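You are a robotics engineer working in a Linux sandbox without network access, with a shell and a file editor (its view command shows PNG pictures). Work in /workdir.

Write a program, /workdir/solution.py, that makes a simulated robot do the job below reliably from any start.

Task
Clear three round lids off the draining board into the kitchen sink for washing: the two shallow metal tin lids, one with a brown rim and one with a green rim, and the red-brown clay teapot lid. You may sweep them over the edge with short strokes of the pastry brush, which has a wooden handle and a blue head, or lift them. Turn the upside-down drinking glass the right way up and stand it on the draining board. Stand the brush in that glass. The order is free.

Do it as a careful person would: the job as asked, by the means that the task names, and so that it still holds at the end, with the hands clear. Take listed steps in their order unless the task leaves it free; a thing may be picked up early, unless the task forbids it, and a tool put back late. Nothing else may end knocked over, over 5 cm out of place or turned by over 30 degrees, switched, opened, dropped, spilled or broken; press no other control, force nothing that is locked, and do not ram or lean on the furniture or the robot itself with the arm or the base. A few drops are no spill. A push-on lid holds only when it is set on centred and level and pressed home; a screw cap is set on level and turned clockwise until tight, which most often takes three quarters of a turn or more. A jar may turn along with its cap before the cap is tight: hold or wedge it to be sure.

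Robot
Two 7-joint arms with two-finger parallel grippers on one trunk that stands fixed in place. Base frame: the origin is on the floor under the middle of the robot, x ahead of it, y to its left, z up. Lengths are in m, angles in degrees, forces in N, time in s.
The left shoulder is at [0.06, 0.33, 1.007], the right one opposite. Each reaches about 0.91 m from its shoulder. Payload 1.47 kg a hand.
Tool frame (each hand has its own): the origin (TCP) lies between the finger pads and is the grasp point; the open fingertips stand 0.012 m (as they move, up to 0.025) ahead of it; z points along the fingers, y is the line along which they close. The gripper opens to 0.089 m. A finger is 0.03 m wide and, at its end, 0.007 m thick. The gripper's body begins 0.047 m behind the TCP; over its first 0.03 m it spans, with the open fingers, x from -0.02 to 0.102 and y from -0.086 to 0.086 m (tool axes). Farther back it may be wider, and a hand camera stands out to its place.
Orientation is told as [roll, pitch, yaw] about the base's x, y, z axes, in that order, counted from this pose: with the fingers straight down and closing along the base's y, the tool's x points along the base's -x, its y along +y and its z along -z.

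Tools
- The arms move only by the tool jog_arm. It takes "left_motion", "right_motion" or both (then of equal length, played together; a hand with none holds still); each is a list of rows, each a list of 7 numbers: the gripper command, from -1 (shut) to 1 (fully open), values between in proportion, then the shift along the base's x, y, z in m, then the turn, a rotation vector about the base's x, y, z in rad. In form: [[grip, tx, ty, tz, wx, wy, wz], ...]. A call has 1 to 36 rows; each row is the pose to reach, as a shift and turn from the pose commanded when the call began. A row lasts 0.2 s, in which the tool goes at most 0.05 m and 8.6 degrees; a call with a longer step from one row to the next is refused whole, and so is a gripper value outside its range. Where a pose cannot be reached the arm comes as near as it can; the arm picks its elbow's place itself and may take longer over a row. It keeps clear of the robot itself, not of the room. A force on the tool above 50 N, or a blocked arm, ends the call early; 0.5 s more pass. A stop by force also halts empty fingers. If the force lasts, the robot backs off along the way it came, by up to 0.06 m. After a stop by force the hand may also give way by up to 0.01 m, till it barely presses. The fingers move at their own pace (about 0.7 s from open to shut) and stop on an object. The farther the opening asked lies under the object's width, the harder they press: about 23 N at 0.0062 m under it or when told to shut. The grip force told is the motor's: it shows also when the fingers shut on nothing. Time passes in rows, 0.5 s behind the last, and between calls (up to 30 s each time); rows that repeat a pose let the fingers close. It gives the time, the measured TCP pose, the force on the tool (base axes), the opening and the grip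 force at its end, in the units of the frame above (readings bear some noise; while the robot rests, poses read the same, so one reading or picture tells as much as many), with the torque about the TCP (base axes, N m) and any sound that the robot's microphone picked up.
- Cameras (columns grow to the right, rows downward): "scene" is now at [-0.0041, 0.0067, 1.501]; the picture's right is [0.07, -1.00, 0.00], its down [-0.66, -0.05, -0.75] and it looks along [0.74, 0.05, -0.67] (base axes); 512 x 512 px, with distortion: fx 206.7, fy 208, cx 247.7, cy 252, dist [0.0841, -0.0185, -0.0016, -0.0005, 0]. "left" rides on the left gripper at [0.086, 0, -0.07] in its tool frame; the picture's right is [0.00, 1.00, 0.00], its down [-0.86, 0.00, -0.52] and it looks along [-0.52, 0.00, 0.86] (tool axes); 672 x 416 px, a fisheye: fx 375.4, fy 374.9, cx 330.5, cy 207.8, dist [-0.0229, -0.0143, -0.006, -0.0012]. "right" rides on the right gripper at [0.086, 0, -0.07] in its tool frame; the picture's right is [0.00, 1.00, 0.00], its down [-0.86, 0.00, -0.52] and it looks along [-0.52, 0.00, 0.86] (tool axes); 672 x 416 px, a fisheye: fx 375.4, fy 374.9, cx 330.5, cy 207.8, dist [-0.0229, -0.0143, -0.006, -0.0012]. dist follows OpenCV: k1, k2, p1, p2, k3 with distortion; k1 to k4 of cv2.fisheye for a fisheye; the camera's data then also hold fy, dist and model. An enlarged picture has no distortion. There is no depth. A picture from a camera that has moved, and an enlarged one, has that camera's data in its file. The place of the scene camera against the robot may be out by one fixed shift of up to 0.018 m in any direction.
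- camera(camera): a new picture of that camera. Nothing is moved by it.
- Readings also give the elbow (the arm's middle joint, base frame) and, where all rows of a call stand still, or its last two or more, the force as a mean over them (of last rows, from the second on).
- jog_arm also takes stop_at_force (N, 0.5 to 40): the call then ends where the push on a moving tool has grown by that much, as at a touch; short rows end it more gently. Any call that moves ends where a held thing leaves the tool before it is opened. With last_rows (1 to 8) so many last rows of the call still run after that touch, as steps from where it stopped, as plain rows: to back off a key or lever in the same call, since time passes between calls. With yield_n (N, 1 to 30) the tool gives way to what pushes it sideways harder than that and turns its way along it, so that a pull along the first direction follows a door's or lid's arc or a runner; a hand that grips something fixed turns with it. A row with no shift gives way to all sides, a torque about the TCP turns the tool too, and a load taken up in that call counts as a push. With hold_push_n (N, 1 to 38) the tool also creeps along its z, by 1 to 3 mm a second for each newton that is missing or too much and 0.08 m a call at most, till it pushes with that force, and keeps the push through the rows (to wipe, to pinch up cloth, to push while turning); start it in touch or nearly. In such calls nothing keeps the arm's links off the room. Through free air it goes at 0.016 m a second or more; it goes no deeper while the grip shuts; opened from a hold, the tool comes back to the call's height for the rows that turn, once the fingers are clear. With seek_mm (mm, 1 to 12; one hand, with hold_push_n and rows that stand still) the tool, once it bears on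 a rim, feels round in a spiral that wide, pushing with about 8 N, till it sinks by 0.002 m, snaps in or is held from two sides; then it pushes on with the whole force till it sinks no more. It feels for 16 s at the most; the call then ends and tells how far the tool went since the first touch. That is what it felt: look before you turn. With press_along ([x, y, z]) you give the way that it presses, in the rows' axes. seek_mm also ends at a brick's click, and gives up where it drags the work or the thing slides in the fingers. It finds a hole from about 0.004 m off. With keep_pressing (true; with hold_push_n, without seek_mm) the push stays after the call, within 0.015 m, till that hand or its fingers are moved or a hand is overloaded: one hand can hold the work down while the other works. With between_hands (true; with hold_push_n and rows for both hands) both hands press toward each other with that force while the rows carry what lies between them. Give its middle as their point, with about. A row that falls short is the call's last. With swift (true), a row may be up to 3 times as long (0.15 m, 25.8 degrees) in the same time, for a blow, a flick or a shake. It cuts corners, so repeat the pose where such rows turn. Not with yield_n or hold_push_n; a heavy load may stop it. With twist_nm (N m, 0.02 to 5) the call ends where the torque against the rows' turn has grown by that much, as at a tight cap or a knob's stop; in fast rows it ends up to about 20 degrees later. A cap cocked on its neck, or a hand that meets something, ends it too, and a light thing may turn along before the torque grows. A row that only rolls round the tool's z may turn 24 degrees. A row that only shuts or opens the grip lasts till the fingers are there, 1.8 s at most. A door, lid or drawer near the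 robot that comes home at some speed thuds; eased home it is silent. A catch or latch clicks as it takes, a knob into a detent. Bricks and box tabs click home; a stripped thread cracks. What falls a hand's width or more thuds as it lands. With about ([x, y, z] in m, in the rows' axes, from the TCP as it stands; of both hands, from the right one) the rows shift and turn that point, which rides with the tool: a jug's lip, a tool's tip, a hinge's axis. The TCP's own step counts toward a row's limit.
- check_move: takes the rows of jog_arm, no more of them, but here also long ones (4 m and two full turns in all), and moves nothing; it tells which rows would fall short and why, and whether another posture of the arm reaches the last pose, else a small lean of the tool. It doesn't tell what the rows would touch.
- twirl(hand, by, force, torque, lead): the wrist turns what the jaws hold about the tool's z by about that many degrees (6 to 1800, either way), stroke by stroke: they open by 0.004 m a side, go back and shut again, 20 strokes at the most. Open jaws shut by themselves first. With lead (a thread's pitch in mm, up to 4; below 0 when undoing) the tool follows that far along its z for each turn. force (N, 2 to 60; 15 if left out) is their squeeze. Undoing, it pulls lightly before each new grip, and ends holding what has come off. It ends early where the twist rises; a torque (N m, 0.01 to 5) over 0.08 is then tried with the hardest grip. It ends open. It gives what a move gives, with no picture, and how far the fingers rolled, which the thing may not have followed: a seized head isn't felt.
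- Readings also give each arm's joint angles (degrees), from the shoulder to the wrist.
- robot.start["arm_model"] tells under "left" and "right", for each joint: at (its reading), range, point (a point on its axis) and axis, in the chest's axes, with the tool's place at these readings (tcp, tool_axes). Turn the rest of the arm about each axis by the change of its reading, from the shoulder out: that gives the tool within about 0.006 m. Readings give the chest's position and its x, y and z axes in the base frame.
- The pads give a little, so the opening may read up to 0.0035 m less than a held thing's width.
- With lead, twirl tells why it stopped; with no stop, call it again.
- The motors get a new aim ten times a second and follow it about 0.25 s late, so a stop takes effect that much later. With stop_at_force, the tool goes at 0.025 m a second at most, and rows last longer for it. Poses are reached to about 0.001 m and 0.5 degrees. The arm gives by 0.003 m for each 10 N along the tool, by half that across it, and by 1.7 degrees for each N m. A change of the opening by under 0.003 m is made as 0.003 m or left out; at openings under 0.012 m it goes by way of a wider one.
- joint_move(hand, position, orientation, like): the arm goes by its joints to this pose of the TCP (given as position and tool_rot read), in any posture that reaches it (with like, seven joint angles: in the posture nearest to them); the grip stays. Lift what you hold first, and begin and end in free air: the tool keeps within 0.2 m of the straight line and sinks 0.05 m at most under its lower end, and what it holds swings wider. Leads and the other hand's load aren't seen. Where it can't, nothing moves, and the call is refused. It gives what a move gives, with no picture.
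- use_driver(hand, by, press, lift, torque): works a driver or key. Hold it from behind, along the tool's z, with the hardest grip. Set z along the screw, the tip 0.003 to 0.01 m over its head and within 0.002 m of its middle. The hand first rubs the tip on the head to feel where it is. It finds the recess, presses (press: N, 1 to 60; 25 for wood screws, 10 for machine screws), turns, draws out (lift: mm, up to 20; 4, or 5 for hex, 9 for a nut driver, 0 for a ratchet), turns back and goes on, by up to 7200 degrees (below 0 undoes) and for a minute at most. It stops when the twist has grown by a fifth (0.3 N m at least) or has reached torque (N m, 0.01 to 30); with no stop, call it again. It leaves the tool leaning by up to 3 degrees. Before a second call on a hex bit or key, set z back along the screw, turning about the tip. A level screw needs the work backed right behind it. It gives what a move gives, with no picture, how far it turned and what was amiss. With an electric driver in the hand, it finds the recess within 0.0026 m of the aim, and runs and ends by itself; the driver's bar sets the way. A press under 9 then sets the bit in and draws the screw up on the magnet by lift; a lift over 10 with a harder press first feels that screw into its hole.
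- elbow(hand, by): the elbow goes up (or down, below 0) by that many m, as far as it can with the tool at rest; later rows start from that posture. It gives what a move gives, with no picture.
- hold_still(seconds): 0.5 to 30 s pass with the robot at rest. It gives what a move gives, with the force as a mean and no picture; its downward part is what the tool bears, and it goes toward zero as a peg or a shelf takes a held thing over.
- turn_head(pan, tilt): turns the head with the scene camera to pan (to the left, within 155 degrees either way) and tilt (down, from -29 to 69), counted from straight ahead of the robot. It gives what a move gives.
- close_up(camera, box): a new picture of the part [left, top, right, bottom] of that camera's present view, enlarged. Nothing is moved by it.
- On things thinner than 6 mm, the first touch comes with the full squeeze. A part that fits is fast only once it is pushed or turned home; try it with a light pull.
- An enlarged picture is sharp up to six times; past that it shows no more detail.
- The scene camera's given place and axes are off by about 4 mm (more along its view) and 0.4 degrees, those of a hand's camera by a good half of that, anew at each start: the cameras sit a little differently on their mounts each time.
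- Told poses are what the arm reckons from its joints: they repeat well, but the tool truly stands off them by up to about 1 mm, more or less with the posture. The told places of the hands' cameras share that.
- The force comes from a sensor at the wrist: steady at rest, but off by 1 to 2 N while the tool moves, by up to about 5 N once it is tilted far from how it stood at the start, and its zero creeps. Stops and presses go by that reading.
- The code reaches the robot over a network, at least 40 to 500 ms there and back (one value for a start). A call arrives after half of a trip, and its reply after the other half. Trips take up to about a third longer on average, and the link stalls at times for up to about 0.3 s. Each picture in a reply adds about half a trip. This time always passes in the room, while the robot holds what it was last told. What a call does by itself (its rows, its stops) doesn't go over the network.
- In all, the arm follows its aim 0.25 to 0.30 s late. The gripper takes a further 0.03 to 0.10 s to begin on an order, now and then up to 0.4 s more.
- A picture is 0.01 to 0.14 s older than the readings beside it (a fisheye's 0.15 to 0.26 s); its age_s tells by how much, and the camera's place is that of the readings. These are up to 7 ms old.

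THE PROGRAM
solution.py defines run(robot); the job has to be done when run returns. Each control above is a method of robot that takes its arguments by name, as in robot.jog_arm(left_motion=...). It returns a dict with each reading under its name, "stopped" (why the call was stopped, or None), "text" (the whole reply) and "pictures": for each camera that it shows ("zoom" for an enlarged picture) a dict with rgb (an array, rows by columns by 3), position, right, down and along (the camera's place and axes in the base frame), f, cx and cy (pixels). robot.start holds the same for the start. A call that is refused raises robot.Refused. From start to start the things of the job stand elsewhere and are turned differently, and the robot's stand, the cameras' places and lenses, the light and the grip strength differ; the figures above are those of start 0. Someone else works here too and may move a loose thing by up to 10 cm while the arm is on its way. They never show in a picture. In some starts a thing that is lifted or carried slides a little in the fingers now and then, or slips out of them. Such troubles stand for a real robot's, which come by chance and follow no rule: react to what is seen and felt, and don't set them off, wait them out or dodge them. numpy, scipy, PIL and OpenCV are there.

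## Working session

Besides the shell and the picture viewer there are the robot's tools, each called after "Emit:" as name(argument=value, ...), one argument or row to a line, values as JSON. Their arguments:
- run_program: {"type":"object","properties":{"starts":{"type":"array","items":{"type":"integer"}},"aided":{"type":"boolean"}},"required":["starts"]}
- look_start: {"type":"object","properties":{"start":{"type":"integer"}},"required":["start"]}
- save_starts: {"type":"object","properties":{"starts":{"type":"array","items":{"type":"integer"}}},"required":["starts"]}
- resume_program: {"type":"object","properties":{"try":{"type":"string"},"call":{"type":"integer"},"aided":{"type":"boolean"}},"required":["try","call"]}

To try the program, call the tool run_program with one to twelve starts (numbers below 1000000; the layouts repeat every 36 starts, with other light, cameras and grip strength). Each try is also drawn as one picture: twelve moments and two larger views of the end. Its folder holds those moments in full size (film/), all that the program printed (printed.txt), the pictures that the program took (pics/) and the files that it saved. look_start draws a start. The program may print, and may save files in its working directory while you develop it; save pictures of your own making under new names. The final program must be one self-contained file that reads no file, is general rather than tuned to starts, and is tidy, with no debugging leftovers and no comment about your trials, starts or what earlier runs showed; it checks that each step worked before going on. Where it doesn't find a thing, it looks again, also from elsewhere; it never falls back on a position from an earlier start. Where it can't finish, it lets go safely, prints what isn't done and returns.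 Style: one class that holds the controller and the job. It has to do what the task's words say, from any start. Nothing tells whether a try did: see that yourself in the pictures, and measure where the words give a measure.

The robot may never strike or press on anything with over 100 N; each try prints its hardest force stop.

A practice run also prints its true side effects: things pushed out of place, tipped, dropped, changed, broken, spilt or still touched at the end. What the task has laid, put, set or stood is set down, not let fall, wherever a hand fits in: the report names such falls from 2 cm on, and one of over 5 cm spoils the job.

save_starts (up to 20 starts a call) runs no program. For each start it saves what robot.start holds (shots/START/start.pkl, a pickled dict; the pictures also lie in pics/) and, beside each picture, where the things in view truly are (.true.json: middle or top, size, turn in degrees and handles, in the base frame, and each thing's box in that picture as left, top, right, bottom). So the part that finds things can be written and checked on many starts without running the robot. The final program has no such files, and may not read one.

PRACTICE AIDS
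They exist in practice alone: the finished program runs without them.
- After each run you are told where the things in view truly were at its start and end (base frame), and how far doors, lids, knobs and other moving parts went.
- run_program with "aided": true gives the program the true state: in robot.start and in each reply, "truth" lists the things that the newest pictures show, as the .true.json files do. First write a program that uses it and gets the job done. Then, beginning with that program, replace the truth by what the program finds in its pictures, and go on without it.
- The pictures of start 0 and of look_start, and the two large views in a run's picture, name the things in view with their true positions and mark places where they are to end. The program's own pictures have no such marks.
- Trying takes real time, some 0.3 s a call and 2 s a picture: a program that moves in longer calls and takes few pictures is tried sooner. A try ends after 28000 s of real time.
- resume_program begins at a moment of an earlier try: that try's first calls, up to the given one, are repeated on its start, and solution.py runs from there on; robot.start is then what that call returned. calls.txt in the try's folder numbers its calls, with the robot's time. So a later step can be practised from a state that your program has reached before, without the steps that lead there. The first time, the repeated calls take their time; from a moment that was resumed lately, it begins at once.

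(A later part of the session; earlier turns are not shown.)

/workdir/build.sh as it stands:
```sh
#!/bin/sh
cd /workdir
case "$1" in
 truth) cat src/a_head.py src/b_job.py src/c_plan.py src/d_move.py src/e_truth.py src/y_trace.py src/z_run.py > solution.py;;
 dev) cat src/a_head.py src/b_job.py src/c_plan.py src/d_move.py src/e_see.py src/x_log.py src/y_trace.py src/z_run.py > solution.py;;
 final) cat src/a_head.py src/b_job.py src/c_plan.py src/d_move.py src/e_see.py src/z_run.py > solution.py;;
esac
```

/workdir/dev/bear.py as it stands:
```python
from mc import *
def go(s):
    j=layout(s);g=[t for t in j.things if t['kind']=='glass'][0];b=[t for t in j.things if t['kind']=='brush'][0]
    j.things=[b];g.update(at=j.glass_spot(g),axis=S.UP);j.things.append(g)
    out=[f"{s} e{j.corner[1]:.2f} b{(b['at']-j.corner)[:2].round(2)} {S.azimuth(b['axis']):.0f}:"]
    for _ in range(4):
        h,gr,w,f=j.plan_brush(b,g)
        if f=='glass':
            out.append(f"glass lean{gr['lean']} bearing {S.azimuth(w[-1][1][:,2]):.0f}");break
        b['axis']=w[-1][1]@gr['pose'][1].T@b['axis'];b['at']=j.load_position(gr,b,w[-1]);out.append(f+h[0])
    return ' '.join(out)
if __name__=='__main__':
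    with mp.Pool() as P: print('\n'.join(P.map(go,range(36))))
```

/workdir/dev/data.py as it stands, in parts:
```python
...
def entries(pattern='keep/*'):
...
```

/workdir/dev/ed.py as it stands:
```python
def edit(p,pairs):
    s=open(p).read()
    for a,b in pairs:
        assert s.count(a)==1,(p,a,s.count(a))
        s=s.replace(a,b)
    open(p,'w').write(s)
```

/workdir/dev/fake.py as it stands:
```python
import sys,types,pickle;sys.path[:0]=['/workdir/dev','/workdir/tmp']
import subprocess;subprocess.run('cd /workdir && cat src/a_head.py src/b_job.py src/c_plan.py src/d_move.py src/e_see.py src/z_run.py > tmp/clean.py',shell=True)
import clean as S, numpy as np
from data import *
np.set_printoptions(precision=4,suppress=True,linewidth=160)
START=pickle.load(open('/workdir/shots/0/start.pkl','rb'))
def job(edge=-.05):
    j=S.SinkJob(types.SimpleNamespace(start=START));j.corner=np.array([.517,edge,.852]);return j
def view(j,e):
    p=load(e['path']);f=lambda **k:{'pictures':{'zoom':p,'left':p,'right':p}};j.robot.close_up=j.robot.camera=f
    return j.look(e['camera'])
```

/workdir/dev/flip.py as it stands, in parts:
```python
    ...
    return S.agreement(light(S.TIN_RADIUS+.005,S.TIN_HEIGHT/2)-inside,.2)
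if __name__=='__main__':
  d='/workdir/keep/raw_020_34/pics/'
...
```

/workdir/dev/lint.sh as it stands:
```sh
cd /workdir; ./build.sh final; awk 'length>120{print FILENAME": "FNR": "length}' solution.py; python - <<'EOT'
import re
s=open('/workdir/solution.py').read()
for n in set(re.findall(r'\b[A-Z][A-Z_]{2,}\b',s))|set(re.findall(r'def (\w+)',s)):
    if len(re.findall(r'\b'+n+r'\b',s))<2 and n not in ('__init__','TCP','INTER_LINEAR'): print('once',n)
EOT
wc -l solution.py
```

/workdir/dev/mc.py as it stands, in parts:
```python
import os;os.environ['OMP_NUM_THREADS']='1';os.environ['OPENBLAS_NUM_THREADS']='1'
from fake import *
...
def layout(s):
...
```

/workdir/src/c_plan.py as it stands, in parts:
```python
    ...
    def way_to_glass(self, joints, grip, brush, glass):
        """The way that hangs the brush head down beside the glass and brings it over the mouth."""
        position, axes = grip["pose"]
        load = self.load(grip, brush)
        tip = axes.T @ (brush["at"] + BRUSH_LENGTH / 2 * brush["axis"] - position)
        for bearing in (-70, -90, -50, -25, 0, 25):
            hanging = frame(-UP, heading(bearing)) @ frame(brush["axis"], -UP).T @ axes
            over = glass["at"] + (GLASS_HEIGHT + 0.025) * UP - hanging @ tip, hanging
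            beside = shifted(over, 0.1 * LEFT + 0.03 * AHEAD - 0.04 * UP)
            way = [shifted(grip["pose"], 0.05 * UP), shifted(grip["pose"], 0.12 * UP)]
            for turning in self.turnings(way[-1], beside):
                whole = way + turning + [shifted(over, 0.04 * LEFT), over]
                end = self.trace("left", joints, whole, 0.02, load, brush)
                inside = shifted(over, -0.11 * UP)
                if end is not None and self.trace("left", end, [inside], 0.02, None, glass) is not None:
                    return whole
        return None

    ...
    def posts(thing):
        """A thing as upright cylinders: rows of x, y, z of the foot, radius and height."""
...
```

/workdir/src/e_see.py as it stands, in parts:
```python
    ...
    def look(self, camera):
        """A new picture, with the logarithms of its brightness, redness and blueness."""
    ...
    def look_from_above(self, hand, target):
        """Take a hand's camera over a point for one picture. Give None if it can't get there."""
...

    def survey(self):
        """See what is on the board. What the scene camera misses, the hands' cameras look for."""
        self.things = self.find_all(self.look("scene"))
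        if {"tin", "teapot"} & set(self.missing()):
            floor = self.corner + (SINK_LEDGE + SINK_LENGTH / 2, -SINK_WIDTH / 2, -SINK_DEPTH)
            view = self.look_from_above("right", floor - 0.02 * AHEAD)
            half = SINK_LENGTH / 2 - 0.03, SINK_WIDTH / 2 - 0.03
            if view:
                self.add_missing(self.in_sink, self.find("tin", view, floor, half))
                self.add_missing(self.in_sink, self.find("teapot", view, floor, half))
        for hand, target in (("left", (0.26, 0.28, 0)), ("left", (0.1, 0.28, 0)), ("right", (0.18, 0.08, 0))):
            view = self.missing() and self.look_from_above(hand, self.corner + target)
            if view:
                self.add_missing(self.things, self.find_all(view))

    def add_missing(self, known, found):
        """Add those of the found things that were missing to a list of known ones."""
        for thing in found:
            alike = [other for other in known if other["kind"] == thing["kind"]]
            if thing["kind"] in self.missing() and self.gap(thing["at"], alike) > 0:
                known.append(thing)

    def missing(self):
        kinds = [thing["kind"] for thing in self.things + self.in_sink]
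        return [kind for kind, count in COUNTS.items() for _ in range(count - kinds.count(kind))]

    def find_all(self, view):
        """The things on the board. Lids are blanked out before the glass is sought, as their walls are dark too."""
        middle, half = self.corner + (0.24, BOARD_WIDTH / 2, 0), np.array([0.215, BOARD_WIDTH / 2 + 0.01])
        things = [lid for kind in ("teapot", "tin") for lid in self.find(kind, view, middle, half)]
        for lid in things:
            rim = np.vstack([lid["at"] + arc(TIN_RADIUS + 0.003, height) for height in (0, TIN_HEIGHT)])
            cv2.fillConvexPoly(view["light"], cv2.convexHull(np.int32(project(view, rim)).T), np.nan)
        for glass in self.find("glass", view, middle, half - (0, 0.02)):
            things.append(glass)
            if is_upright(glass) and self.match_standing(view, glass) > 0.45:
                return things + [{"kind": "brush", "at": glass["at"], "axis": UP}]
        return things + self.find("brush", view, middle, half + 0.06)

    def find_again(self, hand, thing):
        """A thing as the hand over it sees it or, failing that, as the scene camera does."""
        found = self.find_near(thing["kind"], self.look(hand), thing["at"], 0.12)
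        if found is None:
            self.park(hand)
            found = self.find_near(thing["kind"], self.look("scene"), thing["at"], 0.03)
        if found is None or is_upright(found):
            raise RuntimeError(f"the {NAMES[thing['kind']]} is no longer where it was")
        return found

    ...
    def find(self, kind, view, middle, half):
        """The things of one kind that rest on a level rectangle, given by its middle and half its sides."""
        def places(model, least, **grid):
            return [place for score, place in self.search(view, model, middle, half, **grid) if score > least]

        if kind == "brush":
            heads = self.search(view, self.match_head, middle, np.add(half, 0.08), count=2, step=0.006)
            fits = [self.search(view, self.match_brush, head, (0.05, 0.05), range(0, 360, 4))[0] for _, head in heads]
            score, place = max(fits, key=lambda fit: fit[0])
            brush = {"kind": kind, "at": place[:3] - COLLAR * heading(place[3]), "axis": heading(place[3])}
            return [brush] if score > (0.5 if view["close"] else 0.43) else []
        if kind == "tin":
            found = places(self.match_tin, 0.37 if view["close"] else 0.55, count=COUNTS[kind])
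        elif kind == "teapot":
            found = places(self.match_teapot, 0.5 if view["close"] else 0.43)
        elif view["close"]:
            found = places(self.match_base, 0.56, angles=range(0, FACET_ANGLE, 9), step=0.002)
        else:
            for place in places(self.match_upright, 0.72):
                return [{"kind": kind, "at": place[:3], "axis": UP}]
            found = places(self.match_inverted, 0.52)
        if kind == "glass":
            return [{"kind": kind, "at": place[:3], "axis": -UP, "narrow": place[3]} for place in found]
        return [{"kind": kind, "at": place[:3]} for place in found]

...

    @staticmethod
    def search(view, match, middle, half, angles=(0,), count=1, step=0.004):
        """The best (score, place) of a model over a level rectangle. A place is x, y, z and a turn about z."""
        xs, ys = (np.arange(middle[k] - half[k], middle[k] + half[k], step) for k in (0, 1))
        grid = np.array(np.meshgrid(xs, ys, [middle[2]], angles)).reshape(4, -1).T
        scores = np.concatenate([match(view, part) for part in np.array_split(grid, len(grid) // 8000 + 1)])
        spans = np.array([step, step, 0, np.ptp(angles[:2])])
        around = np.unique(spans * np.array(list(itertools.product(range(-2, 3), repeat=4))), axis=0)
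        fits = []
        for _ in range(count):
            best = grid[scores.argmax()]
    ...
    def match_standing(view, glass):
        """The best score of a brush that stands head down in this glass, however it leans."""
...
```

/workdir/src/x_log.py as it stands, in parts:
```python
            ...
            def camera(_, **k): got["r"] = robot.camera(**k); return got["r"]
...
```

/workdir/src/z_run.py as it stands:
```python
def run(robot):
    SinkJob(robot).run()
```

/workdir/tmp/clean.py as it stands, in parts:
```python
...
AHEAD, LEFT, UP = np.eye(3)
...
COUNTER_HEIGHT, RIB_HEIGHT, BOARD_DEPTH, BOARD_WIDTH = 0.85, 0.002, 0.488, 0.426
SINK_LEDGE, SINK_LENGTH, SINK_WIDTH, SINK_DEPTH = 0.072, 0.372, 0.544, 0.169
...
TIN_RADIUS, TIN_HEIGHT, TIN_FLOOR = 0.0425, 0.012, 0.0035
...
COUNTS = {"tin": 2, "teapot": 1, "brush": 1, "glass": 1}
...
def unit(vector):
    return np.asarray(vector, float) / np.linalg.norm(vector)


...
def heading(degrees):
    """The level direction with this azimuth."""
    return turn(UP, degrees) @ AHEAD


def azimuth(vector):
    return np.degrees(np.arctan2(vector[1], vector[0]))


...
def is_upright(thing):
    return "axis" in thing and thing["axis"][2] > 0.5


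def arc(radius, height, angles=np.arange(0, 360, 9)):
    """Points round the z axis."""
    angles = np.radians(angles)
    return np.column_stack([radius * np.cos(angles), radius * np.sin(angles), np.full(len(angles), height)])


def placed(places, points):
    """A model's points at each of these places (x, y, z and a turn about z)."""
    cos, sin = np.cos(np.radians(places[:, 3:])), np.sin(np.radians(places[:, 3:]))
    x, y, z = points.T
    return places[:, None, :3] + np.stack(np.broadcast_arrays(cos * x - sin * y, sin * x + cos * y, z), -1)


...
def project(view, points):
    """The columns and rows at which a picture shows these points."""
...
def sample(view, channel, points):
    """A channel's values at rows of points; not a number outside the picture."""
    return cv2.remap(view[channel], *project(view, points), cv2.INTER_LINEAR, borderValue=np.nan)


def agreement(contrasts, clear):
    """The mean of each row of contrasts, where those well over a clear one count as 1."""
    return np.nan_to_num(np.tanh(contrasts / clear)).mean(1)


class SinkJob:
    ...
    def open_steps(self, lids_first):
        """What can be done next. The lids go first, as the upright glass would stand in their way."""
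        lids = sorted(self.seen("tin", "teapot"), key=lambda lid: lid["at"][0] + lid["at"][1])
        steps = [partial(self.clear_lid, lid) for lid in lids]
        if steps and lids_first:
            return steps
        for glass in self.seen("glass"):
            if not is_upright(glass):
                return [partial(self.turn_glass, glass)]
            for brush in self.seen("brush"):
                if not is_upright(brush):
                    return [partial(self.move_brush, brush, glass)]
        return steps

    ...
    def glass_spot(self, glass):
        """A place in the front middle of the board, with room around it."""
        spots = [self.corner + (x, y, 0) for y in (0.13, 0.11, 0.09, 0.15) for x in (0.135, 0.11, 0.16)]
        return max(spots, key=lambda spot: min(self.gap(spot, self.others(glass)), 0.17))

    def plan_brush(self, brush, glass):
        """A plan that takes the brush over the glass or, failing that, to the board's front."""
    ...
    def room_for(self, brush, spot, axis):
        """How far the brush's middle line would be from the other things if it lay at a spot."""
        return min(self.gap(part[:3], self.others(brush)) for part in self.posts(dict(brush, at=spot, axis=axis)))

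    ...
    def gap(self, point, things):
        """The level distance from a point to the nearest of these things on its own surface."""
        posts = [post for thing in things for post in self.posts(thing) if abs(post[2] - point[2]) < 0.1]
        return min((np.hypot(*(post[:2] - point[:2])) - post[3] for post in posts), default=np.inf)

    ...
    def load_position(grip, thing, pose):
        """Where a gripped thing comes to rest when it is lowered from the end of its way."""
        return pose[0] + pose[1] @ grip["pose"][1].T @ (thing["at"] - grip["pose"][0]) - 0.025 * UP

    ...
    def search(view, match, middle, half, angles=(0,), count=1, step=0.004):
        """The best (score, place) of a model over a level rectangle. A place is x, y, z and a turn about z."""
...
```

```bash
cd /workdir/dev && cat > e1.py <<'E'
from ed import edit
edit('/workdir/src/c_plan.py',[
('''        """The way that hangs the brush head down beside the glass and brings it over the mouth."""
''','''        """The way that hangs the brush head down beside the glass and brings it over the mouth.

        The hand comes from the left, so that the arm does not hide the glass from the scene camera.
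        """
'''),
('(-70, -90, -50, -25, 0, 25)','(-70, -90, -55)')])
s=open('/workdir/src/e_see.py').read()
a=s.index('    def survey(self):');b=s.index('    def find_again(')
s=s[:a]+'''    def survey(self):
        """See what is on the board. What the scene camera misses, the hands' cameras look for."""
        self.things = self.find_all(self.look("scene"))
        floor = self.corner + (SINK_LEDGE + SINK_LENGTH / 2, -SINK_WIDTH / 2, -SINK_DEPTH)
        view = {"tin", "teapot"} & set(self.missing()) and self.look_from_above("right", floor - 0.02 * AHEAD)
        for kind in ("teapot", "tin") if view else ():
            self.add_missing(self.in_sink, kind, view, floor, (SINK_LENGTH / 2 - 0.03, SINK_WIDTH / 2 - 0.03))
        for hand, target in (("left", (0.26, 0.28, 0)), ("left", (0.1, 0.28, 0)), ("right", (0.18, 0.08, 0))):
            view = self.missing() and self.look_from_above(hand, self.corner + target)
            for kind in ("teapot", "glass", "brush", "tin") if view else ():
                self.add_missing(self.things, kind, view, *self.board_area(kind))

    def missing(self):
        kinds = [thing["kind"] for thing in self.things + self.in_sink]
        return [kind for kind, count in COUNTS.items() for _ in range(count - kinds.count(kind))]

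    def add_missing(self, known, kind, view, middle, half):
        """Search a rectangle for the missing things of one kind, and add them to those known to be there."""
        if kind in self.missing():
            self.blank_out(view, known)
            known += self.find(kind, view, middle, half)[:self.missing().count(kind)]

    def blank_out(self, view, things):
        """Take the brightness of known things out of a picture, as one dark rim looks much like another."""
        for *foot, radius, height in (post for thing in things for post in self.posts(thing)):
            rims = foot + np.vstack([arc(radius + 0.003, level) for level in (0, height)])
            cv2.fillConvexPoly(view["light"], cv2.convexHull(np.int32(project(view, rims)).T), np.nan)

    def board_area(self, kind):
        """The middle and half the sides of the rectangle in which a thing on the board is sought."""
        wider = {"glass": (0, -0.02), "brush": (0.06, 0.06)}.get(kind, (0, 0))
        return self.corner + (0.24, BOARD_WIDTH / 2, 0), np.add((0.215, BOARD_WIDTH / 2 + 0.01), wider)

    def find_all(self, view):
        """The things on the board, as the scene camera sees them."""
        things = [lid for kind in ("teapot", "tin") for lid in self.find(kind, view, *self.board_area(kind))]
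        self.blank_out(view, things)
        for glass in self.find("glass", view, *self.board_area("glass")):
            things.append(glass)
            if is_upright(glass) and self.match_standing(view, glass) > 0.45:
                return things + [{"kind": "brush", "at": glass["at"], "axis": UP}]
        return things + self.find("brush", view, *self.board_area("brush"))

'''+s[b:]
open('/workdir/src/e_see.py','w').write(s)
edit('/workdir/src/e_see.py',[
('''count=COUNTS[kind])
''','''count=COUNTS[kind])
            if middle[2] < COUNTER_HEIGHT - SINK_DEPTH / 2:
                found += places(self.match_flipped, 0.72, count=COUNTS[kind])
'''),
('''    @staticmethod
    def match_teapot(''','''    @staticmethod
    def match_flipped(view, places):
        """A dark disc: a tin lid that has fallen into the sink upside down."""
        def light(radius, height):
            return sample(view, "light", placed(places, arc(radius, height)))
        inside = np.maximum(light(TIN_RADIUS - 0.002, TIN_HEIGHT), light(0.025, TIN_HEIGHT))
        return agreement(light(TIN_RADIUS + 0.005, TIN_HEIGHT / 2) - inside, 0.2)

    @staticmethod
    def match_teapot(''')])
E
python e1.py; cat regress.py; cat ../src/x_log.py; python bear.py | awk '{print $NF}' | sort | uniq -c
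```

```text
from fake import *
n=bad=0
for e in entries('keep/016_*'):
    if e['tag']!='survey' or e['i']%3: continue
    j=job();j.corner=np.array(e['corner']);j.scene_error=np.array(e['error']);T=j.find_all(view(j,e));n+=1
    a=[(t['kind'],t['at'].round(3).tolist()) for t in T if not(t['kind']=='brush' and S.is_upright(t))];b=[(t['kind'],np.round(t['at'],3).tolist()) for t in e['found']]
    if a!=b: bad+=1;print(e['run'],e['i'],a,b)
print(n,bad)


def _log_pictures():
    import json, inspect
    LOG = []
    look = SinkJob.look
    def logged(self, camera):
        robot = self.robot; got = {}
        class Spy:
            def close_up(_, **k): got["r"] = robot.close_up(**k); return got["r"]
            def camera(_, **k): got["r"] = robot.camera(**k); return got["r"]
        self.robot = Spy()
        try: view = look(self, camera)
        finally: self.robot = robot
        LOG.append({"camera": camera, "tag": inspect.stack()[1].function, "truth": got["r"].get("truth", []), "error": self.scene_error.tolist(),
                    "corner": None if self.corner is None else self.corner.tolist(), "found": [],
                    "readings": {k: v for k, v in self.readings.items() if k.startswith(("left_", "right_", "time"))}})
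        json.dump(LOG, open("log.json", "w"))
        return view
    SinkJob.look = logged
    find = SinkJob.find
    search, scores = SinkJob.search, []
    def scored(view, match, *a, **k):
        r = search(view, match, *a, **k)
        if match.__name__ != "match_head": scores.extend(round(float(s), 2) for s, _ in r)
        return r
    SinkJob.search = staticmethod(scored)
    def found(self, kind, view, middle, half):
        scores.clear(); r = find(self, kind, view, middle, half)
        LOG[-1]["found"] += [{k: np.asarray(v).tolist() for k, v in t.items()} for t in r]
        json.dump(LOG, open("log.json", "w"))
        log("   see", len(LOG) - 1, LOG[-1]["camera"], kind, [(t["at"].round(3).tolist(), t.get("axis", np.zeros(1)).round(2).tolist()) for t in r], scores)
        return r
    SinkJob.find = found
    for name in ("tip_in_hand", "calibrate"):
        def mk(f, name=name):
            def g(self, *a):
                r = f(self, *a); log("  ", name, r, a[-1:] , self.scene_error, self.corner); return r
            return g
        setattr(SinkJob, name, mk(getattr(SinkJob, name)))
_log_pictures()
      1 -55
     35 -70
```

```bash
cd /workdir/dev && cat > regress2.py <<'E'
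import os;os.environ['OMP_NUM_THREADS']='1';os.environ['OPENBLAS_NUM_THREADS']='1'
from fake import *
import multiprocessing as mp
def one(e):
    j=job();j.corner=np.array(e['corner']);j.scene_error=np.array(e['error']);v=view(j,e)
    if e['tag']=='survey':
        T=j.find_all(v)
        a=[(t['kind'],t['at']) for t in T if not(t['kind']=='brush' and S.is_upright(t))];b=[(t['kind'],np.array(t['at'])) for t in e['found']]
        same=len(a)==len(b) and all(any(x[0]==y[0] and np.linalg.norm(x[1]-y[1])<.002 for y in b) for x in a)
        return 'same' if same else f"DIFF {e['run']} {e['i']} {a} {b}"
    floor=j.corner+(S.SINK_LEDGE+S.SINK_LENGTH/2,-S.SINK_WIDTH/2,-S.SINK_DEPTH);half=S.SINK_LENGTH/2-.03,S.SINK_WIDTH/2-.03
    tea=j.find('teapot',v,floor,half);s0=j.search(v,j.match_flipped,floor,half)[0][0];j.blank_out(v,tea)
    s=j.search(v,j.match_flipped,floor,half)[0][0]
    return f'flip {s:.1f} unblanked {s0:.1f} tea {len(tea)}'
if __name__=='__main__':
    E=[e for p in('keep/016_*','keep/018_*') for e in entries(p) if e['tag']=='survey' or (e['camera']=='right' and e['tag'] in('clear_lid','look_from_above'))]
    from collections import Counter
    with mp.Pool() as P:
        for k,n in sorted(Counter(P.map(one,E)).items()): print(n,k)
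E
time python regress2.py
```

```text
1 flip 0.2 unblanked 0.2 tea 0
9 flip 0.3 unblanked 0.3 tea 0
3 flip 0.3 unblanked 0.4 tea 1
5 flip 0.3 unblanked 0.5 tea 1
6 flip 0.3 unblanked 0.6 tea 1
2 flip 0.3 unblanked 0.7 tea 1
30 flip 0.4 unblanked 0.4 tea 0
4 flip 0.4 unblanked 0.4 tea 1
2 flip 0.4 unblanked 0.5 tea 1
6 flip 0.4 unblanked 0.6 tea 1
2 flip 0.4 unblanked 0.7 tea 1
3 flip 0.5 unblanked 0.5 tea 0
181 same
real	0m45.791s
user	1m25.575s
sys	0m3.880s
```

```bash
cd /workdir/dev && cat > mcb.py <<'E'
from mc import *
def go(a):
    s,x,y,yaw=a
    j=layout(s);g=[t for t in j.things if t['kind']=='glass'][0];b=[t for t in j.things if t['kind']=='brush'][0]
    j.things=[];g.update(at=j.glass_spot(g),axis=S.UP);j.things=[g,b]
    b['at']=j.corner+(x,y,0);b['axis']=S.heading(yaw)
    for p in j.posts(b):
        d=p[:2]-j.corner[:2]
        if not(-.03<d[0]<S.BOARD_DEPTH-p[3] and -.03<d[1]<S.BOARD_WIDTH+.04) or j.gap(p[:3],[g])<p[3]: return 'skip',a,[]
    out=[]
    for _ in range(6):
        try: h,gr,w,f=j.plan_brush(b,g)
        except RuntimeError: return 'FAIL',a,out+[round(j.room_for(b,b['at'],b['axis']),3)]
        if f=='glass': return f"ok{len(out)} {S.azimuth(w[-1][1][:,2]):.0f}",a,out
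        if f=='pull': d=(w[0][0]-gr['pose'][0])*(1,1,0);b['at']=b['at']+d-.015*S.unit(d)
        else: b['axis']=w[-1][1]@gr['pose'][1].T@b['axis'];b['at']=j.load_position(gr,b,w[-1])
        out.append(f+h[0])
    return 'LOOP',a,out
if __name__=='__main__':
    rng=np.random.default_rng(int(sys.argv[1]));from collections import Counter;C=Counter()
    args=[(int(rng.choice([0,1,5])),round(rng.uniform(.04,.4),3),round(rng.uniform(.04,.42),3),int(rng.integers(-180,180))) for _ in range(int(sys.argv[2]))]
    with mp.Pool() as P:
        for r,a,o in P.imap_unordered(go,args):
            C[r]+=1
            if r in('FAIL','LOOP'): print(r,a,o,flush=True)
    print(sorted(C.items()))
E
time python mcb.py 1 500; time python mc.py 3 300 '[0,1,2,3,3,3,4]'
```

```text
FAIL (0, 0.341, 0.147, 79) [np.float64(0.158)]
FAIL (5, 0.359, 0.291, 117) [np.float64(0.232)]
FAIL (0, 0.317, 0.12, -92) [np.float64(0.141)]
FAIL (0, 0.275, 0.204, 81) ['pulll', np.float64(0.051)]
FAIL (0, 0.236, 0.115, -57) [np.float64(0.036)]
FAIL (1, 0.134, 0.2, -178) [np.float64(0.029)]
FAIL (5, 0.229, 0.097, 96) [np.float64(0.049)]
FAIL (5, 0.396, 0.328, -108) [np.float64(0.221)]
FAIL (5, 0.22, 0.069, 68) [np.float64(0.061)]
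FAIL (0, 0.322, 0.135, -77) [np.float64(0.142)]
FAIL (1, 0.387, 0.245, -153) [np.float64(0.15)]
FAIL (5, 0.224, 0.095, -125) [np.float64(0.052)]
FAIL (1, 0.378, 0.049, 124) [np.float64(0.154)]
FAIL (0, 0.287, 0.099, -26) [np.float64(0.027)]
FAIL (0, 0.208, 0.075, -140) [np.float64(0.048)]
FAIL (1, 0.381, 0.173, 52) [np.float64(0.15)]
FAIL (5, 0.394, 0.041, -131) [np.float64(0.213)]
FAIL (5, 0.32, 0.146, -104) [np.float64(0.135)]
FAIL (5, 0.262, 0.052, 47) [np.float64(0.105)]
FAIL (0, 0.373, 0.292, 112) [np.float64(0.24)]
FAIL (0, 0.34, 0.176, 68) [np.float64(0.134)]
FAIL (0, 0.208, 0.144, 113) [np.float64(0.032)]
FAIL (5, 0.247, 0.09, 20) [np.float64(0.035)]
FAIL (1, 0.24, 0.201, 77) [np.float64(0.045)]
FAIL (0, 0.37, 0.1, -121) [np.float64(0.176)]
FAIL (0, 0.182, 0.092, -143) [np.float64(0.018)]
FAIL (5, 0.387, 0.14, -77) [np.float64(0.207)]
FAIL (5, 0.387, 0.33, 77) [np.float64(0.214)]
FAIL (5, 0.366, 0.383, 139) [np.float64(0.302)]
FAIL (1, 0.221, 0.126, 103) [np.float64(0.042)]
FAIL (1, 0.336, 0.154, -117) ['pulll', np.float64(0.032)]
FAIL (1, 0.372, 0.395, 130) [np.float64(0.311)]
FAIL (0, 0.256, 0.241, -102) ['pulll', np.float64(0.036)]
FAIL (0, 0.354, 0.143, 76) [np.float64(0.168)]
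FAIL (0, 0.373, 0.057, 59) [np.float64(0.201)]
FAIL (0, 0.373, 0.067, -18) [np.float64(0.111)]
FAIL (0, 0.39, 0.387, -124) [np.float64(0.237)]
FAIL (5, 0.39, 0.141, -128) [np.float64(0.169)]
FAIL (0, 0.366, 0.049, 141) [np.float64(0.125)]
FAIL (5, 0.388, 0.191, -85) [np.float64(0.216)]
FAIL (0, 0.2, 0.082, -141) [np.float64(0.037)]
FAIL (5, 0.372, 0.198, 92) [np.float64(0.198)]
FAIL (0, 0.347, 0.097, 75) [np.float64(0.172)]
FAIL (5, 0.273, 0.141, -108) [np.float64(0.087)]
FAIL (1, 0.391, 0.352, -135) [np.float64(0.212)]
FAIL (5, 0.384, 0.29, -78) [np.float64(0.236)]
FAIL (1, 0.338, 0.15, 103) [np.float64(0.161)]
FAIL (1, 0.382, 0.119, -164) [np.float64(0.127)]
FAIL (0, 0.317, 0.149, 20) [np.float64(0.054)]
FAIL (1, 0.236, 0.216, 73) [np.float64(0.033)]
FAIL (0, 0.247, 0.178, -10) [np.float64(0.026)]
FAIL (1, 0.4, 0.268, 46) [np.float64(0.171)]
FAIL (0, 0.311, 0.101, -72) [np.float64(0.118)]
FAIL (0, 0.361, 0.069, -93) [np.float64(0.188)]
FAIL (1, 0.394, 0.187, -66) [np.float64(0.219)]
FAIL (1, 0.383, 0.353, 117) [np.float64(0.281)]
FAIL (0, 0.365, 0.146, -96) [np.float64(0.186)]
FAIL (0, 0.215, 0.116, -59) [np.float64(0.021)]
FAIL (5, 0.378, 0.255, -57) [np.float64(0.231)]
FAIL (5, 0.373, 0.382, 144) [np.float64(0.303)]
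FAIL (0, 0.381, 0.097, -173) [np.float64(0.125)]
FAIL (1, 0.227, 0.05, -154) [np.float64(0.071)]
FAIL (1, 0.373, 0.226, 68) [np.float64(0.162)]
FAIL (0, 0.352, 0.081, 72) [np.float64(0.181)]
FAIL (0, 0.343, 0.218, -68) [np.float64(0.185)]
FAIL (0, 0.354, 0.202, -122) [np.float64(0.132)]
FAIL (0, 0.094, 0.079, 127) [np.float64(0.022)]
FAIL (1, 0.137, 0.186, -173) [np.float64(0.015)]
FAIL (0, 0.34, 0.134, 86) [np.float64(0.163)]
FAIL (5, 0.352, 0.366, 67) ['pulll', 'pulll', np.float64(0.174)]
FAIL (0, 0.169, 0.177, 136) [np.float64(0.017)]
FAIL (0, 0.389, 0.08, -58) [np.float64(0.165)]
FAIL (1, 0.329, 0.124, -128) [np.float64(0.118)]
FAIL (0, 0.38, 0.36, 53) [np.float64(0.203)]
[('FAIL', 74), ('ok0 -55', 7), ('ok0 -70', 93), ('ok0 -90', 10), ('ok1 -70', 160), ('ok2 -70', 15), ('ok3 -70', 1), ('skip', 140)]
(8, 3, 335, 0.06) ok ['tirs', 'ters', 'gllh', 'brlp', 'brlb', 'brlg'] 0s
(8, 3, 307, 0.053) ok ['tirs', 'ters', 'gllh', 'brlp', 'brlb', 'brlg'] 0s
(35, 3, 44, 0.061) ok ['tirs', 'ters', 'gllh', 'brlp', 'brlg'] 0s
(19, 3, 29, 0.071) ok ['tirs', 'telb', 'ters', 'gllh', 'brlp', 'brlg'] 0s
(35, 3, 349, 0.073) ok ['tirs', 'ters', 'gllh', 'brlp', 'brlg'] 0s
Counter({'ok': 178, 'skip': 122})
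real	0m53.534s
user	1m45.504s
sys	0m0.128s

real	0m31.162s
user	1m1.290s
sys	0m0.086s
```

```bash
cd /workdir && sh dev/lint.sh; ./build.sh dev; cat dev/keep.sh
```

```text
1056 solution.py
#!/bin/sh
cd /workdir
for d in runs/*; do b=$(basename $d); if [ -f $d/log.json ] && [ -d $d/pics ] && [ ! -d keep/$b ]; then mkdir -p keep/$b; cp $d/log.json keep/$b/; cp -r $d/pics keep/$b/shots; fi; done; du -sh keep
```

Emit:
run_program(
  starts=[33,34],
)

```text
start 33: the program ran to its end; ended at 250 s after 116 calls; force stops 0; side effects: none; picture: runs/022_start33/film.png
truly, at the start (base frame, m): coffee bean tin lid middle [0.58, 0.032, 0.858], turned -4.0 degrees; kitchen sink middle [0.775, -0.32, 0.746], turned -90.0 degrees; ground coffee tin lid middle [0.559, 0.149, 0.858], turned -87.0 degrees; teapot lid middle [0.759, 0.008, 0.867], turned -69.0 degrees; drinking glass middle [0.83, 0.205, 0.902], turned -90.0 degrees; draining board top [0.66, 0.08, 0.852], turned -90.0 degrees; pastry brush middle [0.616, 0.285, 0.858], turned -38.0 degrees
truly, at the end (base frame, m): coffee bean tin lid middle [0.721, -0.435, 0.689], turned -49.0 degrees; kitchen sink middle [0.775, -0.32, 0.746], turned -90.0 degrees; ground coffee tin lid middle [0.719, -0.321, 0.689], turned -127.0 degrees; teapot lid middle [0.721, -0.206, 0.698], turned -85.0 degrees; drinking glass middle [0.649, 0.04, 0.902], turned -77.0 degrees; draining board top [0.66, 0.08, 0.852], turned -90.0 degrees; pastry brush middle [0.663, 0.01, 0.956], turned 117.0 degrees; gas stove knob middle [0.59, 0.462, 0.736], turned to 0.0 degrees (shut 0.0, open 150.0); kettle lid middle [0.658, 0.769, 0.905], turned to -0.0 degrees (shut 0.0, open 82.0); frying pan middle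 [0.71, 0.545, 0.843], turned 170.0 degrees
truly, parts that move: gas stove knob turns from 0 (shut) to 150 (open) degrees: 0 at the start, 0 to 0 on the way, 0 at the end; kettle lid turns from 0 (shut) to 82 (open) degrees: -0 at the start, -0 to -0 on the way, -0 at the end; sink unit cutlery drawer slides from 0 (shut) to 389 (open) mm: 0 at the start, 0 to 0 on the way, 0 at the end; cold water tap turns from 0 (shut) to 120 (open) degrees: 0 at the start, 0 to 0 on the way, 0 at the end; microwave door turns from 0 (shut) to 95 (open) degrees: 0 at the start, 0 to 0 on the way, 0 at the end; hot water tap turns from 0 (shut) to 120 (open) degrees: 0 at the start, 0 to 0 on the way, 0 at the end; sink unit cupboard right door turns from 0 (shut) to 100 (open) degrees: 0 at the start, 0 to 0 on the way, 0 at the end; sink unit cupboard left door turns from 0 (shut) to 100 (open) degrees: 0 at the start, 0 to 0 on the way, 0 at the end
Done: the lids are in the sink and the brush stands in the upright glass.

start 34: the program ran to its end; ended at 395 s after 198 calls; force stops 0; side effects: none; picture: runs/022_start34/film.png
truly, at the start (base frame, m): coffee bean tin lid middle [0.554, 0.024, 0.858], turned -23.0 degrees; kitchen sink middle [0.775, -0.32, 0.746], turned -90.0 degrees; ground coffee tin lid middle [0.6, 0.15, 0.858], turned -90.0 degrees; teapot lid middle [0.72, 0.104, 0.867], turned -104.0 degrees; drinking glass middle [0.83, 0.205, 0.902], turned -90.0 degrees; draining board top [0.66, 0.08, 0.852], turned -90.0 degrees; pastry brush middle [0.765, 0.344, 0.857], turned -18.0 degrees
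truly, at the end (base frame, m): coffee bean tin lid middle [0.725, -0.441, 0.689], turned -77.0 degrees; kitchen sink middle [0.775, -0.32, 0.746], turned -90.0 degrees; ground coffee tin lid middle [0.714, -0.317, 0.689], turned -157.0 degrees; teapot lid middle [0.722, -0.21, 0.698], turned -135.0 degrees; drinking glass middle [0.651, 0.075, 0.902], turned -53.0 degrees; draining board top [0.66, 0.08, 0.852], turned -90.0 degrees; pastry brush middle [0.663, 0.043, 0.961], turned 106.0 degrees; gas stove knob middle [0.59, 0.462, 0.736], turned to 0.0 degrees (shut 0.0, open 150.0); kettle lid middle [0.658, 0.769, 0.905], turned to -0.0 degrees (shut 0.0, open 82.0); frying pan middle [0.71, 0.545, 0.843], turned 170.0 degrees
truly, parts that move: gas stove knob turns from 0 (shut) to 150 (open) degrees: 0 at the start, 0 to 0 on the way, 0 at the end; kettle lid turns from 0 (shut) to 82 (open) degrees: -0 at the start, -0 to -0 on the way, -0 at the end; sink unit cutlery drawer slides from 0 (shut) to 389 (open) mm: 0 at the start, 0 to 0 on the way, 0 at the end; sink unit cupboard left door turns from 0 (shut) to 100 (open) degrees: 0 at the start, 0 to 0 on the way, 0 at the end; cold water tap turns from 0 (shut) to 120 (open) degrees: 0 at the start, 0 to 0 on the way, 0 at the end; microwave door turns from 0 (shut) to 95 (open) degrees: 0 at the start, 0 to 0 on the way, 0 at the end; hot water tap turns from 0 (shut) to 120 (open) degrees: 0 at the start, 0 to 0 on the way, 0 at the end; sink unit cupboard right door turns from 0 (shut) to 100 (open) degrees: 0 at the start, 0 to 0 on the way, 0 at the end
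A step went wrong: the left hand no longer holds the glass.
A step went wrong: the left hand no longer holds the brush.
Done: the lids are in the sink and the brush stands in the upright glass.
```

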